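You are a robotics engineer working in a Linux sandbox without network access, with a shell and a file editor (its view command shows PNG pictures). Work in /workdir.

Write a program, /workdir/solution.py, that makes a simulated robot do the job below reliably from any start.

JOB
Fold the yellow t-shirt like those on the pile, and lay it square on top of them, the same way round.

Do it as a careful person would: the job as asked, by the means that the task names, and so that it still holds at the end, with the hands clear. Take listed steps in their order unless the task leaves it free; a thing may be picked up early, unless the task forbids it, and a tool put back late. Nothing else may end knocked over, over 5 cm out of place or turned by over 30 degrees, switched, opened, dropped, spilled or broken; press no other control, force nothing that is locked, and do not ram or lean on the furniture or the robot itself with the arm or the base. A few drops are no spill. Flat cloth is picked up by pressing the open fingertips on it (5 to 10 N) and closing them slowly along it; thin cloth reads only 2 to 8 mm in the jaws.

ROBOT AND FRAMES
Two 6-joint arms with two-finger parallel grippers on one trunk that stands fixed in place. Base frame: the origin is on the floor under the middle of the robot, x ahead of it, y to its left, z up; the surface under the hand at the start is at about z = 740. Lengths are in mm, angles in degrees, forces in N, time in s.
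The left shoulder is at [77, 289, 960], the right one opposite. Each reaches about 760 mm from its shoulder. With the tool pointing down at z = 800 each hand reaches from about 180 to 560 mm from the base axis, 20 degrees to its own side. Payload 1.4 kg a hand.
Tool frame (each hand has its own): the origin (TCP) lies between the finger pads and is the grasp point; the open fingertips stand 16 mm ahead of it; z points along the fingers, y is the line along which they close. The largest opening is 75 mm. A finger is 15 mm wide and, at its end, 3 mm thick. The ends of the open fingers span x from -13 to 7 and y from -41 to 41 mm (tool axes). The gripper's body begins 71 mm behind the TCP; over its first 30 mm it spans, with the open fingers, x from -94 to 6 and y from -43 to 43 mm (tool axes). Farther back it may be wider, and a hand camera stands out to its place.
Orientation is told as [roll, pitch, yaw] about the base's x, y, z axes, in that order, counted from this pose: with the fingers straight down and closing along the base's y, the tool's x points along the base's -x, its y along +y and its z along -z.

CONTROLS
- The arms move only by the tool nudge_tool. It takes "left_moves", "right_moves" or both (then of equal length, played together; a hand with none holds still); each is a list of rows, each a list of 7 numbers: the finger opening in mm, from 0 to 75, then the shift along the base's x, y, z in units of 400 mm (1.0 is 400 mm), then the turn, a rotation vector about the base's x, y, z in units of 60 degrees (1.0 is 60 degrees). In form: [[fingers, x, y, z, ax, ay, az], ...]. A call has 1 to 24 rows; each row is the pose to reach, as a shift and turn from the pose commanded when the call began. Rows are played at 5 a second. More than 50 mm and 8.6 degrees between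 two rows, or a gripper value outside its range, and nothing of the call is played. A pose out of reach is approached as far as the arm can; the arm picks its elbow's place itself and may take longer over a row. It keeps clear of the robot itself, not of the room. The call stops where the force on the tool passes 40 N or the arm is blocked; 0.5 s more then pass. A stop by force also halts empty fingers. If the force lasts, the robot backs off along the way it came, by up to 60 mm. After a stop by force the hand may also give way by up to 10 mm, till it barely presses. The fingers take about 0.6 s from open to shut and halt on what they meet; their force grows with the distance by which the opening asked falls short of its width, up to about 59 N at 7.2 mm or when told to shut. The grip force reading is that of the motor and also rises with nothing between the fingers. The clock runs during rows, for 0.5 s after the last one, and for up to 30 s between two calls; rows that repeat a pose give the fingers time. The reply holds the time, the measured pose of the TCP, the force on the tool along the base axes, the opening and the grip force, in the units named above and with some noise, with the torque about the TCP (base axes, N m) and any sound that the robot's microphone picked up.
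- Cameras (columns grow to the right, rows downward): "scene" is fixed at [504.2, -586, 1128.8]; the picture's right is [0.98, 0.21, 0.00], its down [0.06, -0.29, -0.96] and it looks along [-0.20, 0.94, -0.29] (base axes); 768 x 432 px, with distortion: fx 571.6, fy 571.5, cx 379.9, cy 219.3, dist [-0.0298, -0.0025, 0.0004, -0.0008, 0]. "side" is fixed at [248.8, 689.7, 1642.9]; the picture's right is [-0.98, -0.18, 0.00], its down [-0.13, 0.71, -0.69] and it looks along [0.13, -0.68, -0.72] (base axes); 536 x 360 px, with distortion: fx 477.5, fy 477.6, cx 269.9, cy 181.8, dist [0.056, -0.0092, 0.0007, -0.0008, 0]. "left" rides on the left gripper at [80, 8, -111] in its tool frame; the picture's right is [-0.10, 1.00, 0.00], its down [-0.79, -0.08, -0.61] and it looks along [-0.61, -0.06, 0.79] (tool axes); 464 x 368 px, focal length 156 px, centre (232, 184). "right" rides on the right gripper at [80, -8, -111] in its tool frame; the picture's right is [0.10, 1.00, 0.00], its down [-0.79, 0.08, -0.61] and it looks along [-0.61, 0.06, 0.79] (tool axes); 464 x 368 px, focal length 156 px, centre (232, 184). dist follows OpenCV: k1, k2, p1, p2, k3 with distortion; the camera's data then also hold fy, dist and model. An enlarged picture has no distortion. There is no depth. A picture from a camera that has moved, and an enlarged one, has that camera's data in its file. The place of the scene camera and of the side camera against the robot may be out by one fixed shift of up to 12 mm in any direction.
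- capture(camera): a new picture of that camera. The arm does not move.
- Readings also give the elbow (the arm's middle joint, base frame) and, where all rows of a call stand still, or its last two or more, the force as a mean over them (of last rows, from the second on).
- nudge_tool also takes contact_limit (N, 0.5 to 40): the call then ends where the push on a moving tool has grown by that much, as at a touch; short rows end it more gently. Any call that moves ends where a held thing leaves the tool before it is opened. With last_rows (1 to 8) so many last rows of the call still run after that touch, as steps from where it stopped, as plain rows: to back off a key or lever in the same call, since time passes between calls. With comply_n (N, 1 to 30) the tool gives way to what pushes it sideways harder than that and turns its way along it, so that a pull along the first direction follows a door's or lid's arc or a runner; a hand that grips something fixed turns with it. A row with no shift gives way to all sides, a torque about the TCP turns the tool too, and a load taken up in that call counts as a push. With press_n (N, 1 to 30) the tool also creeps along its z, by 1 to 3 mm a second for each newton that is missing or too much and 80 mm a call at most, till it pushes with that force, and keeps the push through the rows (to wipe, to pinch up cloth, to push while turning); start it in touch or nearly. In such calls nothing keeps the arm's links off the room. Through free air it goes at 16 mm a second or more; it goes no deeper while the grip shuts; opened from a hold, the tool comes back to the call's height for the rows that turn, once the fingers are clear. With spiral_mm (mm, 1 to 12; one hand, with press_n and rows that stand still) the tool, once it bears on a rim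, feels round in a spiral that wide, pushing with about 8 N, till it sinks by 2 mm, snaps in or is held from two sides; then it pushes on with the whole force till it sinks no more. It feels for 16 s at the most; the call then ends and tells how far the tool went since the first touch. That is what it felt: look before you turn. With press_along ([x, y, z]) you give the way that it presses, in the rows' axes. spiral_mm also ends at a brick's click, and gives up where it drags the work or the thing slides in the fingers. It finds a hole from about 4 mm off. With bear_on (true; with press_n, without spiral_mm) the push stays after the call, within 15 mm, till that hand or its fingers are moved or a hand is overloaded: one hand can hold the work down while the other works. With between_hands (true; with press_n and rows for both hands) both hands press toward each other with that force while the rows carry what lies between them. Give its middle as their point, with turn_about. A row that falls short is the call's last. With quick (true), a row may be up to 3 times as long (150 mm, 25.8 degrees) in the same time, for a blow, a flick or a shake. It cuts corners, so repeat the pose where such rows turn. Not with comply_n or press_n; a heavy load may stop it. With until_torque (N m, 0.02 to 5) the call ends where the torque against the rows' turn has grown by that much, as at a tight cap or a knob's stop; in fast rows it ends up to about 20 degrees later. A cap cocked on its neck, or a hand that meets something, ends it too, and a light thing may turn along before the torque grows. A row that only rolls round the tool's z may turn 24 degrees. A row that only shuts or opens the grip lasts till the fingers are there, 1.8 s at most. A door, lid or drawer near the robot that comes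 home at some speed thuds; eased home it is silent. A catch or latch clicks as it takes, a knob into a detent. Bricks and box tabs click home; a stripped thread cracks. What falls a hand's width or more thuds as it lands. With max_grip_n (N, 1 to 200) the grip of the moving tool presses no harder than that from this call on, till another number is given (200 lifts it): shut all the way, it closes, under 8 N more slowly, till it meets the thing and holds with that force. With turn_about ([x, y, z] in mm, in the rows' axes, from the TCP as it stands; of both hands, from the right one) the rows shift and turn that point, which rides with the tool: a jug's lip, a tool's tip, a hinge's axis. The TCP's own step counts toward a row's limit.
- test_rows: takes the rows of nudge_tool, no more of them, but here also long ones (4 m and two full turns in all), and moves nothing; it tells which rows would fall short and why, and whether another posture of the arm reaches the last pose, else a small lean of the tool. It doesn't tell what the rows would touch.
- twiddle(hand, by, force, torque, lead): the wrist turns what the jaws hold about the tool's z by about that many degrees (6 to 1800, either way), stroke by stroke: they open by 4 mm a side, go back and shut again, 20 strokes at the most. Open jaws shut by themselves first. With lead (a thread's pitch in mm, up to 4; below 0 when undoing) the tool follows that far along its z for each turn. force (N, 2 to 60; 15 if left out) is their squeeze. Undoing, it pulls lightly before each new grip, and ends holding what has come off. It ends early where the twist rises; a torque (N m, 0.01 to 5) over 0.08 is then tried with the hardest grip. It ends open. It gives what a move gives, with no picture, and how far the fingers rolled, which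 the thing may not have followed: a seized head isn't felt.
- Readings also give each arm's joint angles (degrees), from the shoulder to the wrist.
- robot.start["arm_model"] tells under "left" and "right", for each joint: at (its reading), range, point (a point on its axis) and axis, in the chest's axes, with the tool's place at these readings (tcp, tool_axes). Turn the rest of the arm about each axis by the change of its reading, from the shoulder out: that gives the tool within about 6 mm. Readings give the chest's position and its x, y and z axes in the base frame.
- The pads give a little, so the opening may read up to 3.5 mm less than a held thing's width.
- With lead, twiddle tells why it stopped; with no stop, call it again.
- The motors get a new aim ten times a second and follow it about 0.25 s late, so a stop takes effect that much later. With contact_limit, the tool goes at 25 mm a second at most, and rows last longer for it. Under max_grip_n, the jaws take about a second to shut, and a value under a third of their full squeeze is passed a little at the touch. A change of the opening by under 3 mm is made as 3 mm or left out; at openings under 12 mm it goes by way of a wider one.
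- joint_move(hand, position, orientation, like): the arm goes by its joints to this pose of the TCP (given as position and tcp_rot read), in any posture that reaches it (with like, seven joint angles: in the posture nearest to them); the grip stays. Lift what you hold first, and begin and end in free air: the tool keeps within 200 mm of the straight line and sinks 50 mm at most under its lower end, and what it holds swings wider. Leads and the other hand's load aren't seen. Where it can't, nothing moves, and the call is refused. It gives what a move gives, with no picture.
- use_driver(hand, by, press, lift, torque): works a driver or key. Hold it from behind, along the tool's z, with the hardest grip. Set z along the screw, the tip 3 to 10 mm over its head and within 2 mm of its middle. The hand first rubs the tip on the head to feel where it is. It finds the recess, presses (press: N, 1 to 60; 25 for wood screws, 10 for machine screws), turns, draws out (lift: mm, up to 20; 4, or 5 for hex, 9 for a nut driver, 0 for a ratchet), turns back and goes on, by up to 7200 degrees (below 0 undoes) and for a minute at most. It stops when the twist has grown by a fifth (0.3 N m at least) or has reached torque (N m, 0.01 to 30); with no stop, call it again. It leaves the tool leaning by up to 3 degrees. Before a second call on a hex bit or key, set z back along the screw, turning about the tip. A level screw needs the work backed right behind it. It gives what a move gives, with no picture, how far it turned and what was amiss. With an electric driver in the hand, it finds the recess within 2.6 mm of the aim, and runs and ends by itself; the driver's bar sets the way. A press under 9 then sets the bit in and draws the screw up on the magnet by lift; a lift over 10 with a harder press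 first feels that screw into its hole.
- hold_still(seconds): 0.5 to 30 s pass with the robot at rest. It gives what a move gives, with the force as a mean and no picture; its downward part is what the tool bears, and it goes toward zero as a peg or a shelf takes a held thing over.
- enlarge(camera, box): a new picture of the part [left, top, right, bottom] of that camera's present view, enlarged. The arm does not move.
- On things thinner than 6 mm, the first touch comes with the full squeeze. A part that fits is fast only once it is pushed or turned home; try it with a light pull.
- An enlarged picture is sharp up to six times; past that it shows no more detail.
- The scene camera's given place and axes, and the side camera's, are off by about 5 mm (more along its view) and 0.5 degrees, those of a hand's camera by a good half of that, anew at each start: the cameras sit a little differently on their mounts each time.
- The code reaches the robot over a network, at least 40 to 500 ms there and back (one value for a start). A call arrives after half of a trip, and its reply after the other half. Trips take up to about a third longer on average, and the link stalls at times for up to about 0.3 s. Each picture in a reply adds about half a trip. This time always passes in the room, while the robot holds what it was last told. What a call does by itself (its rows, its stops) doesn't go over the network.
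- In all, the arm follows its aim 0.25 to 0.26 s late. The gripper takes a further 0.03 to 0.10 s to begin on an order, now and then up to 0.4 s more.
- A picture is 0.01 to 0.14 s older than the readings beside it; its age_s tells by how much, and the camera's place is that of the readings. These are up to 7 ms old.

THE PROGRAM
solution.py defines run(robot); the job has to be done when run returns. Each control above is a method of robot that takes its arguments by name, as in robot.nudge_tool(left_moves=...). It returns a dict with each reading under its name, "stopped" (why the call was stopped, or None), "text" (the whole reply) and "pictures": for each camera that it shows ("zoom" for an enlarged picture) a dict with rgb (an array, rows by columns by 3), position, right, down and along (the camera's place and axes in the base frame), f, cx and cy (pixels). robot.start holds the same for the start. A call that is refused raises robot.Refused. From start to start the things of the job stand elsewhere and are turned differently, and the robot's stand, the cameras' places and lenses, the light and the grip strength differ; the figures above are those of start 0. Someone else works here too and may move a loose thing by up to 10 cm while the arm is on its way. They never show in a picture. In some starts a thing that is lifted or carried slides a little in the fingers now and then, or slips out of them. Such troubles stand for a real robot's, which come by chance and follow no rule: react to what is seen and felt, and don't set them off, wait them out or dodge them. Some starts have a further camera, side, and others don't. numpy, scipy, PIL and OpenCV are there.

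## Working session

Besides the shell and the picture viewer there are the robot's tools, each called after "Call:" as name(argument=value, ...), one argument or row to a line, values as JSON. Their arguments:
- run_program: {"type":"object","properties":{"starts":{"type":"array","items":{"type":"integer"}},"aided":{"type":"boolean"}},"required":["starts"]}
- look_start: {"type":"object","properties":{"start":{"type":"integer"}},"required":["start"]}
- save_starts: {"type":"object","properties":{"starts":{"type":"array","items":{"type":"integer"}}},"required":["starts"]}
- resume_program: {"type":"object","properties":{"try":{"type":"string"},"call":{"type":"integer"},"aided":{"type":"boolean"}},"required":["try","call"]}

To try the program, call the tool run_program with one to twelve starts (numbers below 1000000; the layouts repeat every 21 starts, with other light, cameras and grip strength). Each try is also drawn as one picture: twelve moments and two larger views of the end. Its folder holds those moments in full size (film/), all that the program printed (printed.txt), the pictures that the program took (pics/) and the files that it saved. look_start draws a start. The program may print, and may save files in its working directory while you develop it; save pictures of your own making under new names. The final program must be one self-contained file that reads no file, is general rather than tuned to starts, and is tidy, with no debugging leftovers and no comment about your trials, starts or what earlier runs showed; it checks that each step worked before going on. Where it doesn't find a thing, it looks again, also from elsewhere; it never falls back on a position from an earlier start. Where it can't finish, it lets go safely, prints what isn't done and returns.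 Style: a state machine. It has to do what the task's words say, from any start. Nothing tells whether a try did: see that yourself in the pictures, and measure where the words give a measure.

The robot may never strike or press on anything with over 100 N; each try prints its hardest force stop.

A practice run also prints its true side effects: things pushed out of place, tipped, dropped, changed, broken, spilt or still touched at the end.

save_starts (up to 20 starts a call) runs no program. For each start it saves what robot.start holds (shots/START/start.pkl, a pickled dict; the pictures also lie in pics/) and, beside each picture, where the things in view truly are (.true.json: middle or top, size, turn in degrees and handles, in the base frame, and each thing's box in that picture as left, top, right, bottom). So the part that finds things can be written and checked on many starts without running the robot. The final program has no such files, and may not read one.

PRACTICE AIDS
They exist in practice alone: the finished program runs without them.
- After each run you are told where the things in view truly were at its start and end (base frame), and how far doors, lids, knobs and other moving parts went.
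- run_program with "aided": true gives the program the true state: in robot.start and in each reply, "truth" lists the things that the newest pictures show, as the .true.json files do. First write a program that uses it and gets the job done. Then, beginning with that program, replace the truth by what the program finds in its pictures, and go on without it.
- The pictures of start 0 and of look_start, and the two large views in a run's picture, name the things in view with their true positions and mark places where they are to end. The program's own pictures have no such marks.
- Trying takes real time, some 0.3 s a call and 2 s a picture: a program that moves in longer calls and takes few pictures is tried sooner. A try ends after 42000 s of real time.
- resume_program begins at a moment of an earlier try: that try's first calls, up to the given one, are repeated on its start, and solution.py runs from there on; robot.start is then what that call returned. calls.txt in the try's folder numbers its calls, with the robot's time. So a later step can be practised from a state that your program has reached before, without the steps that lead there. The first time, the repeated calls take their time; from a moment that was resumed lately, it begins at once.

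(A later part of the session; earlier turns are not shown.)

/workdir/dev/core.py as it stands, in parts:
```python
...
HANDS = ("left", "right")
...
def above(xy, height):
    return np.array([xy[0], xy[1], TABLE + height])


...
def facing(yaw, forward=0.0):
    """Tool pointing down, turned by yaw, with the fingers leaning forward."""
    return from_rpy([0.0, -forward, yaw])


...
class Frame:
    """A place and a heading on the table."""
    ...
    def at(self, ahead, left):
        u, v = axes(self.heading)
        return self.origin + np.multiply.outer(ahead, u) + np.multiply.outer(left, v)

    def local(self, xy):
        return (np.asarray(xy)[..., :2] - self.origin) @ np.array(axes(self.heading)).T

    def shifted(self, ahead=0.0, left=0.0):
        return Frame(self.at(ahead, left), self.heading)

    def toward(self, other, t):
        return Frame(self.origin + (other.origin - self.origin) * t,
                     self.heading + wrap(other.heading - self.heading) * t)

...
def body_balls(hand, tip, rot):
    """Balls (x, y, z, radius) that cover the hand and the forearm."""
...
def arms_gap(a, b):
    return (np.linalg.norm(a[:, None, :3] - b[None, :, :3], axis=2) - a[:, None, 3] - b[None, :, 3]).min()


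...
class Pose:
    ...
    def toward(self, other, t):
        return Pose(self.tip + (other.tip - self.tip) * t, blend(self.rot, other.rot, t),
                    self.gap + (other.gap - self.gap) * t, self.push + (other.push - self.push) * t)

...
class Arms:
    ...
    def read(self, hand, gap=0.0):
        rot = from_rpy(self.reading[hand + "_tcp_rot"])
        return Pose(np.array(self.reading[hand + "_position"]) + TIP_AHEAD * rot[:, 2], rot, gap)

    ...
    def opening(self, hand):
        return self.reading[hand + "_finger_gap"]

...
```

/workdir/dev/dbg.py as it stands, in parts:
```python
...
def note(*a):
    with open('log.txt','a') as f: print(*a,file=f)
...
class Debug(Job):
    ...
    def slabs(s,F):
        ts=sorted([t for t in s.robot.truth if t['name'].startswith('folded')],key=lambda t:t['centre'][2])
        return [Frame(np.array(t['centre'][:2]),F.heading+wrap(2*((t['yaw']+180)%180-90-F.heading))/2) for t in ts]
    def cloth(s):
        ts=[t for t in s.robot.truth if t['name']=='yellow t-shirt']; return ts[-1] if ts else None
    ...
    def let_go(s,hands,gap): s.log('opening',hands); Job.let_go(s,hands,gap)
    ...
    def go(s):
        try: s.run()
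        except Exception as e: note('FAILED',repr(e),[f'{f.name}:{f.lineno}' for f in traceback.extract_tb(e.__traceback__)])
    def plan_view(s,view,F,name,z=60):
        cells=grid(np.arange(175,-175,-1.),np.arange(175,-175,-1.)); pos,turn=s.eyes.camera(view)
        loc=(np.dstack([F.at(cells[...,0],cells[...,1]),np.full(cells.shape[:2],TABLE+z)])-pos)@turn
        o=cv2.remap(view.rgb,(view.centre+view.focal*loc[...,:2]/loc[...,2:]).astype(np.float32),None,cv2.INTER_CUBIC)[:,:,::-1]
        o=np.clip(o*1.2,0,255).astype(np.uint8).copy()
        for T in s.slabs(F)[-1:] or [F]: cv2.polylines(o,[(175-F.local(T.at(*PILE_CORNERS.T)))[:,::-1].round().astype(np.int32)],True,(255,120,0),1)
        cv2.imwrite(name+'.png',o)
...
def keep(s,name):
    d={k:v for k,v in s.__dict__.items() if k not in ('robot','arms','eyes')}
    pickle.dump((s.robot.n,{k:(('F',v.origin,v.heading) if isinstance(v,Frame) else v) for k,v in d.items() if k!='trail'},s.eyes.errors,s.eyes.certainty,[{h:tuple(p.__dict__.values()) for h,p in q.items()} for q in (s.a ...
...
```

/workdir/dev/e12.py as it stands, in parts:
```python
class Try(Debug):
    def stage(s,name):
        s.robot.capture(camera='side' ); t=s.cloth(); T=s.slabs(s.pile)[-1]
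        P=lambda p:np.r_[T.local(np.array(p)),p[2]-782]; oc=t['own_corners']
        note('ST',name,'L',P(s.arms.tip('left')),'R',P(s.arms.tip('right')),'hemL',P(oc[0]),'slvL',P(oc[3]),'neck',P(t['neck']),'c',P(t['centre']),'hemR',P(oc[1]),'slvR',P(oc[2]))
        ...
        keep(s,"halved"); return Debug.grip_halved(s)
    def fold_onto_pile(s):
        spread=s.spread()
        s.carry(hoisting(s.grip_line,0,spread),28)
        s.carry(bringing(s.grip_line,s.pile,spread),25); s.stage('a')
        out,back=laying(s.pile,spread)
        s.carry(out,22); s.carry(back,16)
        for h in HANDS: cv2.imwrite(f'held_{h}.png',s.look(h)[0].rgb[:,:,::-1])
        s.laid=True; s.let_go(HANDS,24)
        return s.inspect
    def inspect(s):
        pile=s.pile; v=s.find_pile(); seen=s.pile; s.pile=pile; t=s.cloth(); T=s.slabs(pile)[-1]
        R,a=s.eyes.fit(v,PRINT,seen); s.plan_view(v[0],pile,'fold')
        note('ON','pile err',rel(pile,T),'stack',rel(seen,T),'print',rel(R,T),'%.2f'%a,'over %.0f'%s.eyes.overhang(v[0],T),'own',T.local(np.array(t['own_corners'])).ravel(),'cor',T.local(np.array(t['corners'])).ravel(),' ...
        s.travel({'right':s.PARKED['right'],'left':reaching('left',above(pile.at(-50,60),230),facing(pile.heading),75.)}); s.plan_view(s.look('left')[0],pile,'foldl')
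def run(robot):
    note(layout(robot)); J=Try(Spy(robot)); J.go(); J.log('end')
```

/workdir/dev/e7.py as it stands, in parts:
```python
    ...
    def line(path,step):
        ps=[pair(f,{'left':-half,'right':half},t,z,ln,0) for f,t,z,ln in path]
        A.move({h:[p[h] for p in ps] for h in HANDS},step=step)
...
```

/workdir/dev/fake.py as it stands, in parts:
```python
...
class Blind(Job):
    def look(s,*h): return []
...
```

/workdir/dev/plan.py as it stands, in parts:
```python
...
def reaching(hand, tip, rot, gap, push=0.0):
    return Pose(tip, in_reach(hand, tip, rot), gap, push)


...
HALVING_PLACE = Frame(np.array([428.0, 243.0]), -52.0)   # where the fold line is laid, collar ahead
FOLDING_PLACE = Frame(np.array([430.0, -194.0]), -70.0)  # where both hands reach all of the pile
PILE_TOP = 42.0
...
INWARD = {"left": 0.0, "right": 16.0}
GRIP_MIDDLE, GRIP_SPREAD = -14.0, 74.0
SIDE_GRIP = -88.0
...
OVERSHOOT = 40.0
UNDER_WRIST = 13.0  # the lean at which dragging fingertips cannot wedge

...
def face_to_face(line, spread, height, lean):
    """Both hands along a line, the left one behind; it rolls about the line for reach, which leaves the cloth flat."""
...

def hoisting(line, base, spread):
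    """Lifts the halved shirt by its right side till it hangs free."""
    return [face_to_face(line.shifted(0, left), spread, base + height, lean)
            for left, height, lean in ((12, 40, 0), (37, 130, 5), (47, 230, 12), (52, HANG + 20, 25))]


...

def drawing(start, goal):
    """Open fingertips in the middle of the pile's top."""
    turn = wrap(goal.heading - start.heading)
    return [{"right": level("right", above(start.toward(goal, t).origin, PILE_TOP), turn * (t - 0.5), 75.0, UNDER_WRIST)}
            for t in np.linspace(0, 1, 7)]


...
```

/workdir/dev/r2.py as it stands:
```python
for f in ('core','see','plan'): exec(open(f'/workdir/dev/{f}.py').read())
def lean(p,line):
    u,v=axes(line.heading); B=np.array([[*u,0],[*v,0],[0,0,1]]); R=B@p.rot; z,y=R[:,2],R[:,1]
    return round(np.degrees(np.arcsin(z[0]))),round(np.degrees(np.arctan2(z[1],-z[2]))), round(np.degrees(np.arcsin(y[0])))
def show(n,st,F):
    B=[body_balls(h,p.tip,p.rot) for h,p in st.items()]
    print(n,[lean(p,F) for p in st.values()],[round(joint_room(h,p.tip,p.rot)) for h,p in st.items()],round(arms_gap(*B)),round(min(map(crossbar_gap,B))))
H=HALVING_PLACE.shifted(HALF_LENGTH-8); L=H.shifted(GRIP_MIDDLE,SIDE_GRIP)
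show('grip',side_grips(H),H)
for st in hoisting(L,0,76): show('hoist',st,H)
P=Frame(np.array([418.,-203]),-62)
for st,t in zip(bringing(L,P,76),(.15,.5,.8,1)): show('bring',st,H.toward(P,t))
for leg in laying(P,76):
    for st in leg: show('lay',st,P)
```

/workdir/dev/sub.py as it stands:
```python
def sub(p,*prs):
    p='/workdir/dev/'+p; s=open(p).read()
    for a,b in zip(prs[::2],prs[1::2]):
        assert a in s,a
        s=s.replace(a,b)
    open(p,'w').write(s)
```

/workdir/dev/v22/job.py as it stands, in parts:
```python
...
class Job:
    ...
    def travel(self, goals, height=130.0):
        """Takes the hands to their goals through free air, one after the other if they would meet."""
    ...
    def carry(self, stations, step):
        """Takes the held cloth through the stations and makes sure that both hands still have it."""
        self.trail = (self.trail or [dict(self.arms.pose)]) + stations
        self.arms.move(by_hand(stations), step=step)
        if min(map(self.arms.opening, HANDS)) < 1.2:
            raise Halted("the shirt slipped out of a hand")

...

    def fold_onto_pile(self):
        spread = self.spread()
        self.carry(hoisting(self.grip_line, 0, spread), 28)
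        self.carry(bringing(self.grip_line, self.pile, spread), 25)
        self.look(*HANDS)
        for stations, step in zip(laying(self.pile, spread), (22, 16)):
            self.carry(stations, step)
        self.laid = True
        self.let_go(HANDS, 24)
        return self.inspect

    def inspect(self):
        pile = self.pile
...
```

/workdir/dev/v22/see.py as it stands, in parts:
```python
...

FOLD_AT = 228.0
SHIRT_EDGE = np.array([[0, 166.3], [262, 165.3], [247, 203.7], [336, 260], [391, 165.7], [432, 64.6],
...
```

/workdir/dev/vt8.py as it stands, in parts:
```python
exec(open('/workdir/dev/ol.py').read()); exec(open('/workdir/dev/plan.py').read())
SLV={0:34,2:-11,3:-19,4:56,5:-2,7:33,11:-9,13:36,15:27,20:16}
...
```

View /workdir/dev/t.png

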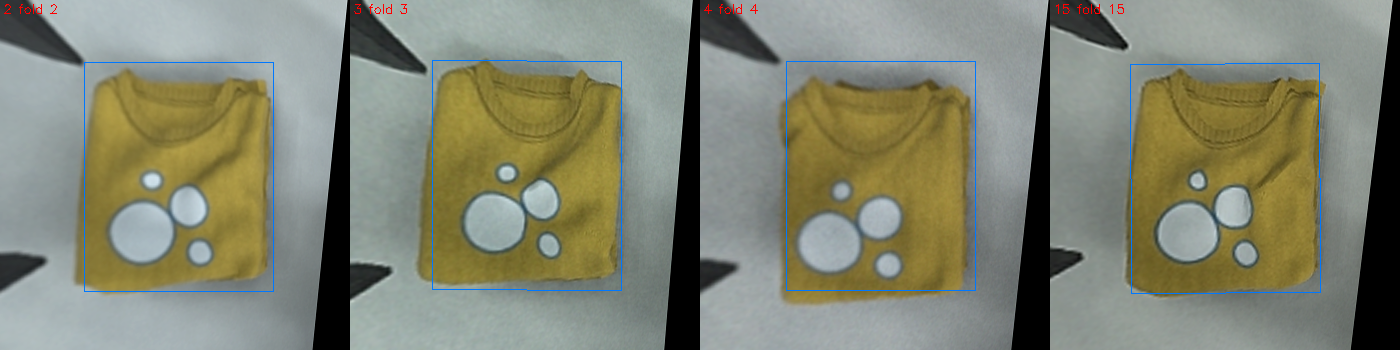

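```bash
cd /workdir; mkdir -p dev/v25; cp dev/{core,see,plan,job,dbg,e12}.py dev/v25/; cat > dev/ed.py <<'E'
exec(open('/workdir/dev/sub.py').read())
s=open('/workdir/dev/plan.py').read()
a=s.index('def hoisting'); b=s.index('def drawing'); c=s.index('GRIP_MIDDLE, GRIP_SPREAD'); d=s.index('UNDER_WRIST = ')
sub('plan.py',s[a:b],'''def hoisting(line, spread):
    """Lifts the halved shirt by its right side till it hangs free."""
    return [face_to_face(line.shifted(0, left), spread, height, lean)
            for left, height, lean in ((12, 40, 0), (37, 130, 5), (47, 230, 12), (52, 355, 25))]


def bringing(line, pile, spread):
    """Takes the hanging shirt over the pile."""
    ahead, left, height, lean = LAY_DOWN[0]
    over = pile.shifted(GRIP_MIDDLE + ahead, left)
    return [face_to_face(line.shifted(0, 52).toward(over, t), spread, PILE_TOP + height, lean) for t in (0.15, 0.5, 0.8)]


def over_pile(pile, spread, stations):
    return [face_to_face(pile.shifted(GRIP_MIDDLE + ahead, left), spread, PILE_TOP + height, lean)
            for ahead, left, height, lean in stations]


''',s[c:d],'''GRIP_MIDDLE, GRIP_SPREAD, SIDE_GRIP = -22.0, 70.0, -88.0
APART = {"left": 36.0, "right": 15.0}
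MOST_ROLL = 52.0
# The hands' way over the pile as (ahead, left, height, lean): down to the left spreads the shirt's left side on it,
# down to the right folds the front over that.
LAY_DOWN = (20, -35, 346, 25), (20, -88, 335, 25), (20, 5, 248, 23), (13, 98, 162, 22)
FOLD_OVER = (11, 71, 151, 18), (8, 8, 99, 15), (4, -45, 44, 15), (2, -81, 12, 15)
LIFT_OFF = (6, -40, 90, 15), (12, -5, 200, 20), (20, -15, 300, 25)
''','np.array([430.0, -194.0]), -70.0','np.array([443.0, -189.0]), -70.0')
sub('see.py','FOLD_AT = 228.0','FOLD_AT = 220.0')
s=open('/workdir/dev/job.py').read()
a=s.index('    def fold_onto_pile'); b=s.index('    def inspect')
sub('job.py',s[a:b],'''    def fold_onto_pile(self):
        """Lays the shirt twice: the first time shakes its layers into line."""
        spread = self.spread()
        self.carry(hoisting(self.grip_line, spread), 28)
        self.carry(bringing(self.grip_line, self.pile, spread), 25)
        for stations, step in ((LAY_DOWN, 22), (FOLD_OVER, 20), (LIFT_OFF, 25), (LAY_DOWN, 22), (FOLD_OVER, 16)):
            self.carry(over_pile(self.pile, spread, stations), step)
        self.laid = True
        self.let_go(HANDS, 24)
        return self.inspect

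''')
s=open('/workdir/dev/e12.py').read()
a=s.index('    def fold_onto_pile'); b=s.index('    def inspect')
sub('e12.py',s[a:b],'''    def shape(s,n):
        s.robot.capture(camera='scene'); t=s.cloth(); T=s.slabs(s.pile)[-1]
        note('V',n,'own',T.local(np.array(t['own_corners'])).ravel(),'cor',T.local(np.array(t['corners'])).ravel(),'neck',T.local(t['neck']),t['centre'][2],t['top_z'],s.arms.opening('left'),s.arms.opening('right'))
    def fold_onto_pile(s):
        keep(s,'pinched'); spread=s.spread(); go=lambda S,step:s.carry(over_pile(s.pile,spread,S),step)
        s.carry(hoisting(s.grip_line,spread),28); s.carry(bringing(s.grip_line,s.pile,spread),25)
        go(LAY_DOWN,22); go(FOLD_OVER,20); s.shape(0); go(LIFT_OFF,25); go(LAY_DOWN[:2],22); s.stage('a'); go(LAY_DOWN[2:],22); go(FOLD_OVER,16); s.shape(1)
        s.laid=True; s.let_go(HANDS,24)
        return s.inspect
''','''        s.travel({'right':s.PARKED['right'],'left':reaching('left',above(pile.at(-50,60),230),facing(pile.heading),75.)}); s.plan_view(s.look('left')[0],pile,'foldl')\n''','')
s=open('/workdir/dev/r2.py').read()
open('/workdir/dev/r2.py','w').write(s[:s.index('for st in hoisting')]+'''
for dx,dy,dh in [(x,y,h) for x,y in ((22,0),(-22,0),(0,22),(0,-22),(-16,-16),(-16,16)) for h in (-9,9)]:
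    P=Frame(FOLDING_PLACE.origin+[dx,dy],FOLDING_PLACE.heading+dh); S=bringing(L,P,74)+over_pile(P,74,LAY_DOWN+FOLD_OVER+LIFT_OFF); g=[]
    for a,b in zip(S,S[1:]):
        for t in (0,.33,.66):
            st={h:a[h].toward(b[h],t) for h in HANDS}; st={h:reaching(h,p.tip,p.rot,0) for h,p in st.items()}; B=[body_balls(h,p.tip,p.rot) for h,p in st.items()]; g.append((arms_gap(*B),min(map(crossbar_gap,B))))
    print((dx,dy,dh),np.min(g,0).round(),np.argmin(g,0)//3,lean(S[4]['left'],P),end='; ')
''')
E
python3 dev/ed.py; python3 dev/r2.py; dev/mk.sh dev/core.py dev/see.py dev/plan.py dev/job.py dev/dbg.py dev/e12.py; python3 dev/fake.py 0 7 11
```

```text
grip [(36, 0, 0), (-30, 9, -16)] [30, 4] 78 88
(22, 0, -9) [ 58. 129.] [ 9 10] (36, 40, 0); (22, 0, 9) [56. 78.] [ 1 10] (43, 61, -9); (-22, 0, -9) [58. 85.] [ 4 10] (36, 34, 0); (-22, 0, 9) [46. 34.] [ 4 10] (42, 58, -8); (0, 22, -9) [ 58. 107.] [ 4 10] (36, 31, 0); (0, 22, 9) [55. 56.] [ 2 10] (40, 56, -5); (0, -22, -9) [ 58. 107.] [ 3 10] (36, 43, 0); (0, -22, 9) [44. 56.] [ 4 10] (45, 64, -13); (-16, -16, -9) [58. 91.] [ 2 10] (36, 40, 0); (-16, -16, 9) [42. 40.] [ 4 10] (44, 62, -11); (-16, 16, -9) [58. 91.] [ 4 10] (36, 31, 0); (-16, 16, 9) [55. 40.] [ 2 10] (41, 57, -6); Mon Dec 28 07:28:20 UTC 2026
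0 151 [ 3.  2. 24. 47.]; 7 112 [ 3.  2. 24. 46.]; 11 196 [ 4.  2. 25. 47.]; 
```

```bash
cd /workdir; ls; ls dev; wc -l dev/core.py dev/see.py dev/plan.py dev/job.py dev/dbg.py dev/e12.py; cat dev/job.py
```

```text
__pycache__
dev
pics
runs
shots
solution.py
start0
a7.py
a7b.py
a7c.py
cal.py
cal2.py
cal3.py
cal4.py
cal5.py
cc.py
core.py
cr.py
dbg.py
dp.py
e1.py
e10.py
e11.py
e12.py
e13.py
e14.py
e15.py
e16.py
e2.py
e3.py
e4.py
e5.py
e6.py
e7.py
e8.py
e9.py
ed.py
ex.py
fake.py
fin.py
fs.py
geo.py
hs.py
hv.py
insp.py
jc.py
jc2.py
jc3.py
jc4.py
jc5.py
jc6.py
jc7.py
job.py
kin.py
lg.sh
lib0.py
m_right.png
m_scene.png
m_side.png
mid.py
mk.sh
mo.py
mont.py
ol.py
pl.py
plan.py
pm.py
pt.py
pv.py
r1.py
r2.py
r3.py
rv.py
rw.py
s1.py
s2.py
s3.py
s4.py
see.py
see0.py
sm.py
sub.py
summ.py
t.png
t2.png
tl.py
v14
v16
v19
v22
v25
vt.py
vt1.py
vt2.py
vt3.py
vt4.py
vt5.py
vt6.py
vt7.py
vt8.py
vt9.py
vv.py
  309 dev/core.py
  201 dev/see.py
  231 dev/plan.py
  251 dev/job.py
   71 dev/dbg.py
   22 dev/e12.py
 1085 total


# ----------------------------------------------------------------- the job

class Job:
    """Each state does one step, checks it and returns the next state."""

    PARKED = {h: Pose(above([330, SIDE[h] * 330], 240), facing(0), 75.0) for h in HANDS}

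    def __init__(self, robot):
        self.robot, self.arms, self.eyes = robot, Arms(robot), Eyes()
        self.shirt = self.halved = self.grip_line = self.pile = self.home = None
        self.pile_moved = self.laid = False
        self.trail, self.attempts, self.undone = [], Counter(), []

    def run(self):
        state = self.survey
        while state:
            try:
                state = state()
            except (Halted, Unfinished, self.robot.Refused) as trouble:
                state = self.recover(state, trouble)
        for step in self.undone:
            print("Not done:", step)

    def recover(self, state, trouble):
        """Sets down what is held and frees the hands; then tries the step anew, or gives it up and tidies."""
        with suppress(Halted, self.robot.Refused):
            self.set_down()
        with suppress(Halted, self.robot.Refused):
            self.let_go([h for h in HANDS if self.arms.pose[h].tip[2] < TABLE + 120], 30)
        self.attempts["recover"] += 1
        if not isinstance(trouble, Unfinished) and self.attempts["recover"] <= 6:
            return {self.halve: self.survey, self.fold_onto_pile: self.inspect if self.laid else self.grip_halved}.get(state, state)
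        self.undone.append(f"{state.__name__.replace('_', ' ')} ({trouble})")
        if state == self.park:
            return None
        return self.return_pile if self.pile_moved and state != self.return_pile else self.park

    def attempt(self, step, most):
        self.attempts[step] += 1
        if self.attempts[step] > most:
            raise Unfinished(f"could not {step}")
        return self.attempts[step]

    # ---- seeing

    def view(self, hand, reply):
        return View(hand, reply["pictures"][hand], self.arms.read(hand))

    def look(self, *hands):
        return [self.view(hand, self.robot.capture(camera=hand)) for hand in hands]

    def locate(self, pattern, views, guess=None, covered=None):
        """The pattern's pose in these pictures, or None."""
        frame, score = self.eyes.search(views, pattern, guess, covered)
        if score < 0.25:
            return None
        frame, agreement = self.eyes.fit(views, pattern, frame)
        self.arms.offsets = dict(zip(HANDS, self.eyes.errors[:, :6]))
        return frame if agreement > pattern.enough else None

    def find(self, pattern, hand, guess, covered=None):
        """Looks down on the thing, and from other places if it is not where it was expected; gives pose and picture."""
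        for shift, swing in (([0, 0], 0), ([0, 0], 30), ([-60, -90], 0), ([-60, 90], 0)):
            self.travel({h: overlooking(h, guess.origin + shift, swing) if h == hand else self.PARKED[h] for h in HANDS})
            views = self.look(hand)
            frame = self.locate(pattern, views, guess, covered)
            if frame:
                return frame, views
        raise Unfinished(f"could not find the {pattern.name}")

    def find_pile(self):
        self.pile, views = self.find(STACK if self.laid else PILE, "right", self.pile, self.under_halved)
        return views

    def under_halved(self, places):
        return HALVED.covers(self.halved, places) & (not self.laid)

    def under_pile(self, places):
        return STACK.covers(self.pile, places)

    # ---- moving

    def travel(self, goals, height=130.0):
        """Takes the hands to their goals through free air, one after the other if they would meet."""
        goals = {h: goal for h, goal in goals.items() if not self.arms.pose[h].same_as(goal)}
        if not goals:
            return
        for lift in (0, 60, 120):
            routes = {h: route(h, self.arms.pose[h], goal, height + lift) for h, goal in goals.items()}
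            for order in [[list(goals)]] + [[[h] for h in hands] for hands in permutations(goals)]:
                poses, free = dict(self.arms.pose), True
                for hands in order:
                    for k in range(8):
                        poses.update({h: routes[h][k] for h in hands})
                        free = free and clear(poses, room=-5, gap=18, trunk=12)
                if free:
                    for hands in order:
                        self.arms.move({h: routes[h] for h in hands}, step=45, turn=7.5, hold=1)
                    return
        raise Unfinished("found no free way for the hands")

    def near_down(self, goals):
        """Lowers the fingertips to just above the goals; returns the shifts that make up for their misses."""
        self.arms.move({h: replace(p, tip=p.tip + 16 * UP) for h, p in goals.items()}, step=22, hold=1)
        return {h: (self.arms.pose[h].tip - self.arms.tip(h)) * 0.8 for h in goals}

    def press(self, goals, push):
        """Sets the fingertips on the goals and leans on them."""
        miss = self.near_down(goals)
        self.arms.move({h: [replace(p, tip=p.tip + miss[h] + height * UP, push=push * part)
                            for height, part in ((8, 0), (0, 0), (0, 0.5), (0, 1))] for h, p in goals.items()}, hold=1)

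    def pinch(self, goals, least):
        """Gathers the cloth between the fingers; a hand that gets too little tries again, and if in vain both let go."""
        for push, wider in ((7, 0), (9, 10), (10, 18)):
            self.press({h: replace(p, gap=p.gap + wider) for h, p in goals.items()}, push)
            self.arms.move({h: self.arms.change(h, gap=0) for h in goals})
            self.arms.move({h: self.arms.change(h, push=0) for h in goals}, hold=1)
            goals = {h: p for h, p in goals.items() if self.arms.opening(h) < least}
            if not goals:
                return True
            self.let_go(goals, 30)
        self.let_go(HANDS, 30)
        return False

    def let_go(self, hands, gap):
        self.trail = []
        self.arms.move({h: self.arms.change(h, gap=max(gap, self.arms.pose[h].gap)) for h in hands})
        back = {h: self.arms.change(h, 5 * UP - 25 * self.arms.pose[h].rot[:, 2], push=0) for h in hands}
        self.arms.move({h: [back[h], raised(h, back[h], 35)] for h in hands}, step=25)

    def spread(self):
        """Half the distance between the hands that keeps the held cloth taut."""
        return np.linalg.norm(self.arms.tip("left") - self.arms.tip("right")) / 2 + 4

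    def carry(self, stations, step):
        """Takes the held cloth through the stations and makes sure that both hands still have it."""
        self.trail = (self.trail or [dict(self.arms.pose)]) + stations
        self.arms.move(by_hand(stations), step=step)
        if min(map(self.arms.opening, HANDS)) < 1.2:
            raise Halted("the shirt slipped out of a hand")

    def set_down(self):
        """Takes held cloth back the way it came."""
        if self.trail:
            reached = np.argmin([np.linalg.norm(s["left"].tip - self.arms.tip("left")) for s in self.trail])
            self.arms.move(by_hand(self.trail[reached::-1]), step=22)
            self.let_go(HANDS, 26)

    # ---- states

    def survey(self):
        count = self.attempt("find the open shirt and the pile", 4)
        views = [self.view(h, self.robot.start) for h in HANDS] if count == 1 else []
        ahead, left = [(380, 40), (340, -100), (400, 120), (380, 0)][count - 1]
        self.travel({h: reaching(h, above([ahead, left + SIDE[h] * 120], 290), facing(0, 12), 75.0) for h in HANDS})
        views += self.look(*HANDS)
        self.shirt = self.locate(FLAT, views)
        if self.shirt is None:
            return self.survey
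        pile, score = self.eyes.search(views, PILE, None, lambda places: FLAT.covers(self.shirt, places))
        self.pile = pile if score > 0.45 else self.pile
        return self.grip_shirt if self.pile else self.survey

    def grip_shirt(self):
        self.attempt("pick up the shirt", 5)
        expected = self.shirt
        self.travel({h: raised(h, p, 55) for h, p in middle_grips(expected).items()})
        self.shirt = self.locate(FLAT, self.look(*HANDS), expected)
        if self.shirt is None:
            return self.survey
        if not self.shirt.near(expected, 20, 5):
            return self.grip_shirt
        return self.halve if self.pinch(middle_grips(self.shirt), 2.0) else self.grip_shirt

    def halve(self):
        for stations, step in zip(halving(self.shirt, self.spread()), (25, 22, 18)):
            self.carry(stations, step)
        self.let_go(HANDS, 26)
        self.halved = HALVING_PLACE.shifted(HALF_LENGTH - 8)
        return self.draw_pile

    def draw_pile(self):
        views = self.find_pile()
        if self.pile.near(FOLDING_PLACE, 22, 9):
            return self.grip_halved
        self.attempt("bring the pile within reach of both hands", 6)
        expected = self.pile
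        self.travel({h: raised(h, path[0], 60) for h, path in sliding(expected)[0].items()})
        seen = self.locate(PILE, self.look("right"), expected, self.under_halved)
        if seen and not seen.near(expected, 20, 8):
            self.pile = seen
            return self.draw_pile
        if not self.pile_moved:
            self.home, self.pile_moved = self.pile, True
        paths, goal = sliding(expected)
        self.press({h: path[0] for h, path in paths.items()}, 6)
        self.pile = expected.toward(goal, 0.5)
        self.arms.move({h: [replace(p, push=6) for p in path[1:]] for h, path in paths.items()}, step=18, turn=4, hold=1)
        self.pile = goal
        self.arms.move({h: [path[-1], raised(h, path[-1], 50)] for h, path in paths.items()}, step=25)
        return self.draw_pile

    def grip_halved(self):
        self.attempt("pick up the halved shirt", 5)
        expected, views = self.find(HALVED, "left", self.halved, self.under_pile)
        self.travel({h: raised(h, p, 50) for h, p in side_grips(expected).items()})
        self.halved = self.locate(HALVED, views + self.look(*HANDS), expected, self.under_pile) or expected
        self.grip_line = self.halved.shifted(GRIP_MIDDLE, SIDE_GRIP)
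        return self.fold_onto_pile if self.pinch(side_grips(self.halved), 3.0) else self.grip_halved

    def fold_onto_pile(self):
        """Lays the shirt twice: the first time shakes its layers into line."""
        spread = self.spread()
        self.carry(hoisting(self.grip_line, spread), 28)
        self.carry(bringing(self.grip_line, self.pile, spread), 25)
        for stations, step in ((LAY_DOWN, 22), (FOLD_OVER, 20), (LIFT_OFF, 25), (LAY_DOWN, 22), (FOLD_OVER, 16)):
            self.carry(over_pile(self.pile, spread, stations), step)
        self.laid = True
        self.let_go(HANDS, 24)
        return self.inspect

    def inspect(self):
        pile = self.pile
        views = self.find_pile()
        self.pile = pile
        return self.return_pile if self.pile_moved else self.park

    def return_pile(self):
        self.find_pile()
        if self.pile.near(self.home, 27, 16):
            return self.park
        self.attempt("put the pile back", 7)
        push, path = next_push(self.pile, self.home)
        self.travel({"right": raised("right", path[0], 85)})
        miss = self.near_down({"right": path[0]})["right"]
        path = [replace(p, tip=p.tip + miss * (k < 2)) for k, p in enumerate(path)]
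        self.pile = push.frame(0.5)
        self.arms.move({"right": path[:-1]}, step=20, turn=6, hold=1)
        self.pile = push.frame(1)
        self.arms.move({"right": [path[-1], raised("right", path[-1], 85)]}, step=30)
        return self.return_pile

    def park(self):
        self.travel(self.PARKED)


def run(robot):
    Job(robot).run()
```

```bash
cd /workdir; cat dev/core.py
```

```text
from collections import Counter
from contextlib import suppress
from dataclasses import dataclass, replace
from itertools import islice, permutations, takewhile

import cv2
import numpy as np
from scipy import ndimage
from scipy.linalg import block_diag
from scipy.spatial.transform import Rotation

HANDS = ("left", "right")
TABLE = 740.0
UP = np.array([0.0, 0.0, 1.0])
SIDE = {"left": 1, "right": -1}


# ---------------------------------------------------------------- geometry

def axes(heading):
    """Unit vectors along a heading and to its left."""
    c, s = np.cos(np.radians(heading)), np.sin(np.radians(heading))
    return np.array([c, s]), np.array([-s, c])


def heading_of(d):
    return float(np.degrees(np.arctan2(d[1], d[0])))


def wrap(angle):
    return (angle + 180.0) % 360.0 - 180.0


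def above(xy, height):
    return np.array([xy[0], xy[1], TABLE + height])


def from_rpy(rpy):
    return Rotation.from_euler("xyz", rpy, degrees=True).as_matrix() @ np.diag([-1.0, 1.0, -1.0])


def facing(yaw, forward=0.0):
    """Tool pointing down, turned by yaw, with the fingers leaning forward."""
    return from_rpy([0.0, -forward, yaw])


def turned(rot, yaw):
    return Rotation.from_euler("z", yaw, degrees=True).as_matrix() @ rot


def leaned(rot, toward, angle):
    """The tool tilted so that its fingers lean toward a level direction."""
    axis = np.cross(-UP, [toward[0], toward[1], 0.0]) / np.hypot(toward[0], toward[1])
    return Rotation.from_rotvec(axis * angle, degrees=True).as_matrix() @ rot


def turn_between(a, b):
    return Rotation.from_matrix(b @ a.T).as_rotvec(degrees=True)


def blend(a, b, t):
    return Rotation.from_rotvec(turn_between(a, b) * t, degrees=True).as_matrix() @ a


@dataclass(frozen=True)
class Frame:
    """A place and a heading on the table."""
    origin: np.ndarray
    heading: float

    def at(self, ahead, left):
        u, v = axes(self.heading)
        return self.origin + np.multiply.outer(ahead, u) + np.multiply.outer(left, v)

    def local(self, xy):
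        return (np.asarray(xy)[..., :2] - self.origin) @ np.array(axes(self.heading)).T

    def shifted(self, ahead=0.0, left=0.0):
        return Frame(self.at(ahead, left), self.heading)

    def toward(self, other, t):
        return Frame(self.origin + (other.origin - self.origin) * t,
                     self.heading + wrap(other.heading - self.heading) * t)

    def near(self, other, distance, angle):
        return np.linalg.norm(other.origin - self.origin) < distance and abs(wrap(other.heading - self.heading)) < angle


# -------------------------------------------------------------- kinematics

SHOULDER = {"left": np.array([60.0, 300.0, 960.0]), "right": np.array([60.0, -300.0, 960.0])}
UPPER_ARM, FOREARM, WRIST, ELBOW_OFFSET = 264.0, 252.2, 74.0, 13.75
TIP_AHEAD = 16.0
ROLL_LIMIT = 118.0
LEAST_BEND = 32.0  # a straighter elbow turns friction into large force readings
WRIST_TO_TIP = np.array([44.0, 0.0, 166.3 + TIP_AHEAD])
JOINT_LAG = np.array([0.35, 1.3, 1.05, 1.0, 0.87, 0.9])           # degrees, from friction
JOINT_STIFFNESS = np.array([80.0, 80.0, 60.0, 12.0, 12.0, 12.0])  # N m / rad
JOINT_SAG = np.array([0.0, 0.19, 0.27, 0.0, 0.0, 1.8])            # degrees for each mm a degree lowers the hand
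HAND_WEIGHT_AT = np.array([-35.0, 0.0, -125.0])
CROSSBAR = np.array([[-80.0, -430.0, 805.0], [162.0, 430.0, 862.0]])
TOOL_BALLS = np.array(
    [[0, 25, -16, 12], [0, -25, -16, 12], [88, 0, -137, 22], [45, 0, -136, 12],
     [-44, 0, -146, 34], [-44, 0, -186, 34], [-25, 22, -66, 20], [-25, -22, -66, 20]]
    + [[x, y, -102, 19] for x in (-78, -44, -10) for y in (-27, 27)], float)


def slope(azimuth, elevation):
    a, e = np.radians([azimuth, elevation])
    return np.array([np.cos(a) * np.cos(e), np.sin(a) * np.cos(e), np.sin(e)])


def joints_for(hand, tip, rot):
    """Joint angles that put the fingertips there; a pose too far off overstretches the elbow."""
    wrist = tip - rot @ WRIST_TO_TIP - SHOULDER[hand]
    azimuth, z = heading_of(wrist), rot[:, 2]
    out = slope(azimuth, 0)
    sway = np.degrees(np.arcsin(np.clip(z @ slope(azimuth + 90, 0), -1, 1)))
    down = heading_of([z @ out, -z[2]])
    r, h = (wrist - WRIST * slope(azimuth, -down)) @ np.array([out, UP]).T - [20.0, 0.0]
    cos_bend = (r * r + h * h - UPPER_ARM ** 2 - FOREARM ** 2) / (2 * UPPER_ARM * FOREARM)
    bend = np.arccos(np.clip(cos_bend, -1, 1)) - 2 * max(cos_bend - 1, 0)
    shoulder = 90 - heading_of([r, h]) - heading_of([UPPER_ARM + FOREARM * np.cos(bend), FOREARM * np.sin(bend)])
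    elbow = np.degrees(bend) + ELBOW_OFFSET
    front = slope(azimuth, 90 - down)
    roll = heading_of([-rot[:, 0] @ front, -rot[:, 0] @ np.cross(front, z)])
    return np.array([azimuth, shoulder, elbow, down + 90 - shoulder - elbow, sway, roll])


def links(hand, q):
    """Elbow, end of the forearm, wrist, fingertips and the tool's axes at these joint angles."""
    down = q[1] + q[2] + q[3] - 90
    elbow = SHOULDER[hand] + 20 * slope(q[0], 0) + UPPER_ARM * slope(q[0], 90 - q[1])
    fore = elbow + FOREARM * slope(q[0], 90 - q[1] - q[2] + ELBOW_OFFSET)
    wrist = fore + WRIST * slope(q[0], -down)
    sway, roll = np.radians(q[4:])
    front = slope(q[0], 90 - down)
    z = slope(q[0], -down) * np.cos(sway) + slope(q[0] + 90, 0) * np.sin(sway)
    x = -front * np.cos(roll) - np.cross(front, z) * np.sin(roll)
    rot = np.column_stack([x, np.cross(z, x), z])
    return elbow, fore, wrist, wrist + rot @ WRIST_TO_TIP, rot


def joint_margins(hand, tip, rot):
    """Degrees left to each joint limit and to a stretched elbow."""
    q = joints_for(hand, tip, rot)
    return np.array([118 - q[1], q[1] + 88, q[2] - ELBOW_OFFSET - LEAST_BEND, 175 - q[2],
                     88 - abs(q[3]), 88 - abs(q[4]), ROLL_LIMIT - abs(q[5])])


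def joint_room(hand, tip, rot):
    return joint_margins(hand, tip, rot).min()


def body_balls(hand, tip, rot):
    """Balls (x, y, z, radius) that cover the hand and the forearm."""
    q = joints_for(hand, tip, rot)
    elbow, fore, wrist = links(hand, q)[:3]
    arm = [wrist + 45 * slope(q[0], 180 - q[1] - q[2] - q[3]), (wrist + fore) / 2]
    arm += [elbow + (fore - elbow) * t for t in np.linspace(0, 1, 5)]
    return np.vstack([np.column_stack([tip + TOOL_BALLS[:, :3] @ rot.T, TOOL_BALLS[:, 3]]),
                      np.column_stack([arm, [36, 36, 55, 52, 45, 38, 36]])])


def crossbar_gap(balls):
    outside = np.maximum(np.maximum(CROSSBAR[0] - balls[:, :3], balls[:, :3] - CROSSBAR[1]), 0)
    return (np.linalg.norm(outside, axis=1) - balls[:, 3]).min()


def arms_gap(a, b):
    return (np.linalg.norm(a[:, None, :3] - b[None, :, :3], axis=2) - a[:, None, 3] - b[None, :, 3]).min()


def in_reach(hand, tip, rot, room=5.0):
    """The orientation, rolled back and leaned away from the shoulder as little as it takes to reach the place."""
    limit = ROLL_LIMIT - room - 1
    for angle in range(0, 72, 2):
        tilted = leaned(rot, tip - SHOULDER[hand], angle)
        for _ in range(3):
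            roll = joints_for(hand, tip, tilted)[5]
            if abs(roll) <= limit:
                break
            tilted = tilted @ Rotation.from_euler("z", roll - np.clip(roll, -limit, limit), degrees=True).as_matrix()
        if joint_room(hand, tip, tilted) >= room:
            return tilted
    return rot


def joint_effects(hand, q, point=np.zeros(3)):
    """Turn and shift of a point on the tool (tool axes, from the fingertips) for a degree at each joint."""
    (tip, rot), *moved = (links(hand, q + step)[3:] for step in 0.01 * np.eye(7, 6, -1))
    return np.array([np.r_[turn_between(rot, r), t - tip + (r - rot) @ point] for t, r in moved]).T / 0.01


def give_for(hand, q, force):
    """Joint offsets that make the soft arm put this force on the fingertips."""
    return np.degrees(np.degrees(force @ joint_effects(hand, q)[3:]) / 1000 / JOINT_STIFFNESS)


def reading_error(hand, tip, rot, point=np.zeros(3)):
    """Turn and shift of a point on the tool from where it is read: for each joint's offset, and by the arm's weight."""
    q, true_at = joints_for(hand, tip, rot), joints_for(hand, above([400, SIDE[hand] * 300], 60), facing(0))
    effects, zeroed = joint_effects(hand, q, point), joint_effects(hand, true_at) * (np.arange(6) > 2)[:, None]
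    load = joint_effects(hand, true_at, HAND_WEIGHT_AT)[5] - joint_effects(hand, q, HAND_WEIGHT_AT)[5]
    return effects - zeroed, effects @ (JOINT_SAG * load)


# -------------------------------------------------------------------- arms

@dataclass(frozen=True)
class Pose:
    """Where the fingertips are to be, their opening and their push on what lies below."""
    tip: np.ndarray
    rot: np.ndarray
    gap: float
    push: float = 0.0

    def toward(self, other, t):
        return Pose(self.tip + (other.tip - self.tip) * t, blend(self.rot, other.rot, t),
                    self.gap + (other.gap - self.gap) * t, self.push + (other.push - self.push) * t)

    def same_as(self, other):
        return np.allclose(self.tip, other.tip, atol=1) and np.allclose(self.rot, other.rot, atol=0.01)


class Halted(Exception):
    """A move did not run to its end."""


class Arms:
    """Plays paths of fingertip poses, leading each joint by what friction holds it back."""

    def __init__(self, robot):
        self.robot, self.reading = robot, robot.start
        self.pose, self.sent, self.lead = {}, {}, {}
        self.offsets = {hand: np.zeros(6) for hand in HANDS}
        for hand in HANDS:
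            self.adopt(hand, min(self.opening(hand), 75.0))

    def read(self, hand, gap=0.0):
        rot = from_rpy(self.reading[hand + "_tcp_rot"])
        return Pose(np.array(self.reading[hand + "_position"]) + TIP_AHEAD * rot[:, 2], rot, gap)

    def corrected(self, hand, pose, sign=1):
        """The true pose for a reading; with sign -1, the reading for a true pose."""
        effects, sag = reading_error(hand, pose.tip, pose.rot)
        turn, shift = np.split(sign * (effects @ self.offsets[hand] + sag), 2)
        return replace(pose, tip=pose.tip + shift, rot=Rotation.from_rotvec(turn, degrees=True).as_matrix() @ pose.rot)

    def tip(self, hand):
        return self.corrected(hand, self.read(hand)).tip

    def opening(self, hand):
        return self.reading[hand + "_finger_gap"]

    def adopt(self, hand, gap):
        self.sent[hand] = self.read(hand, gap)
        self.pose[hand] = self.corrected(hand, self.sent[hand])
        self.lead[hand] = np.zeros(6)

    def change(self, hand, shift=(0, 0, 0), **fields):
        return replace(self.pose[hand], **{"tip": self.pose[hand].tip + shift, **fields})

    def move(self, paths, step=40.0, turn=6.5, hold=0):
        """paths: for each hand a pose or a list of poses; the hands pass them together."""
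        paths = {h: p if isinstance(p, list) else [p] for h, p in paths.items()}
        rows = []
        for goals in zip(*paths.values()):
            legs = {h: (self.pose[h], goal) for h, goal in zip(paths, goals)}
            count = self.row_count(legs, step, turn)
            for k in range(1, count + 1):
                aims = {h: self.aim(h, a.toward(b, k / count)) for h, (a, b) in legs.items()}
                jumps = {h: ((rows[-1] if rows else self.sent)[h], aims[h]) for h in aims}
                parts = self.row_count(jumps, 49.0, 8.5)
                rows += [{h: a.toward(b, j / parts) for h, (a, b) in jumps.items()} for j in range(1, parts + 1)]
        rows += rows[-1:] * hold
        for first in range(0, len(rows), 24):
            self.play(rows[first:first + 24])

    @staticmethod
    def row_count(legs, step, turn):
        return int(max(1, *(np.ceil(max(np.linalg.norm(tcp(b) - tcp(a)) / step,
                                        np.linalg.norm(turn_between(a.rot, b.rot)) / turn))
                            for a, b in legs.values())))

    def aim(self, hand, pose):
        """The command that brings the hand to this pose from the one before."""
        readings = (self.corrected(hand, p, -1) for p in (self.pose[hand], pose))
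        before, q = (joints_for(hand, p.tip, in_reach(hand, p.tip, p.rot, 1.5)) for p in readings)
        self.lead[hand] = np.clip(self.lead[hand] + (q - before) / 0.25, -1, 1)
        self.pose[hand] = pose
        q = q + self.lead[hand] * JOINT_LAG + give_for(hand, q, -pose.push * UP)
        q[2] = max(q[2], ELBOW_OFFSET + 14)
        return Pose(*links(hand, q)[3:], pose.gap)

    def play(self, rows):
        moves = {h + "_moves": [[float(x) for x in (row[h].gap, *(tcp(row[h]) - tcp(self.sent[h])) / 400,
                                                    *turn_between(self.sent[h].rot, row[h].rot) / 60)]
                                for row in rows] for h in rows[0]}
        self.reading = self.robot.nudge_tool(**moves)
        self.sent.update(rows[-1])
        if self.reading["stopped"] or "out of reach" in self.reading["text"]:
            for hand in rows[0]:
                self.adopt(hand, rows[-1][hand].gap)
            raise Halted(self.reading["stopped"] or "a pose was out of reach")


def tcp(pose):
    return pose.tip - TIP_AHEAD * pose.rot[:, 2]
```

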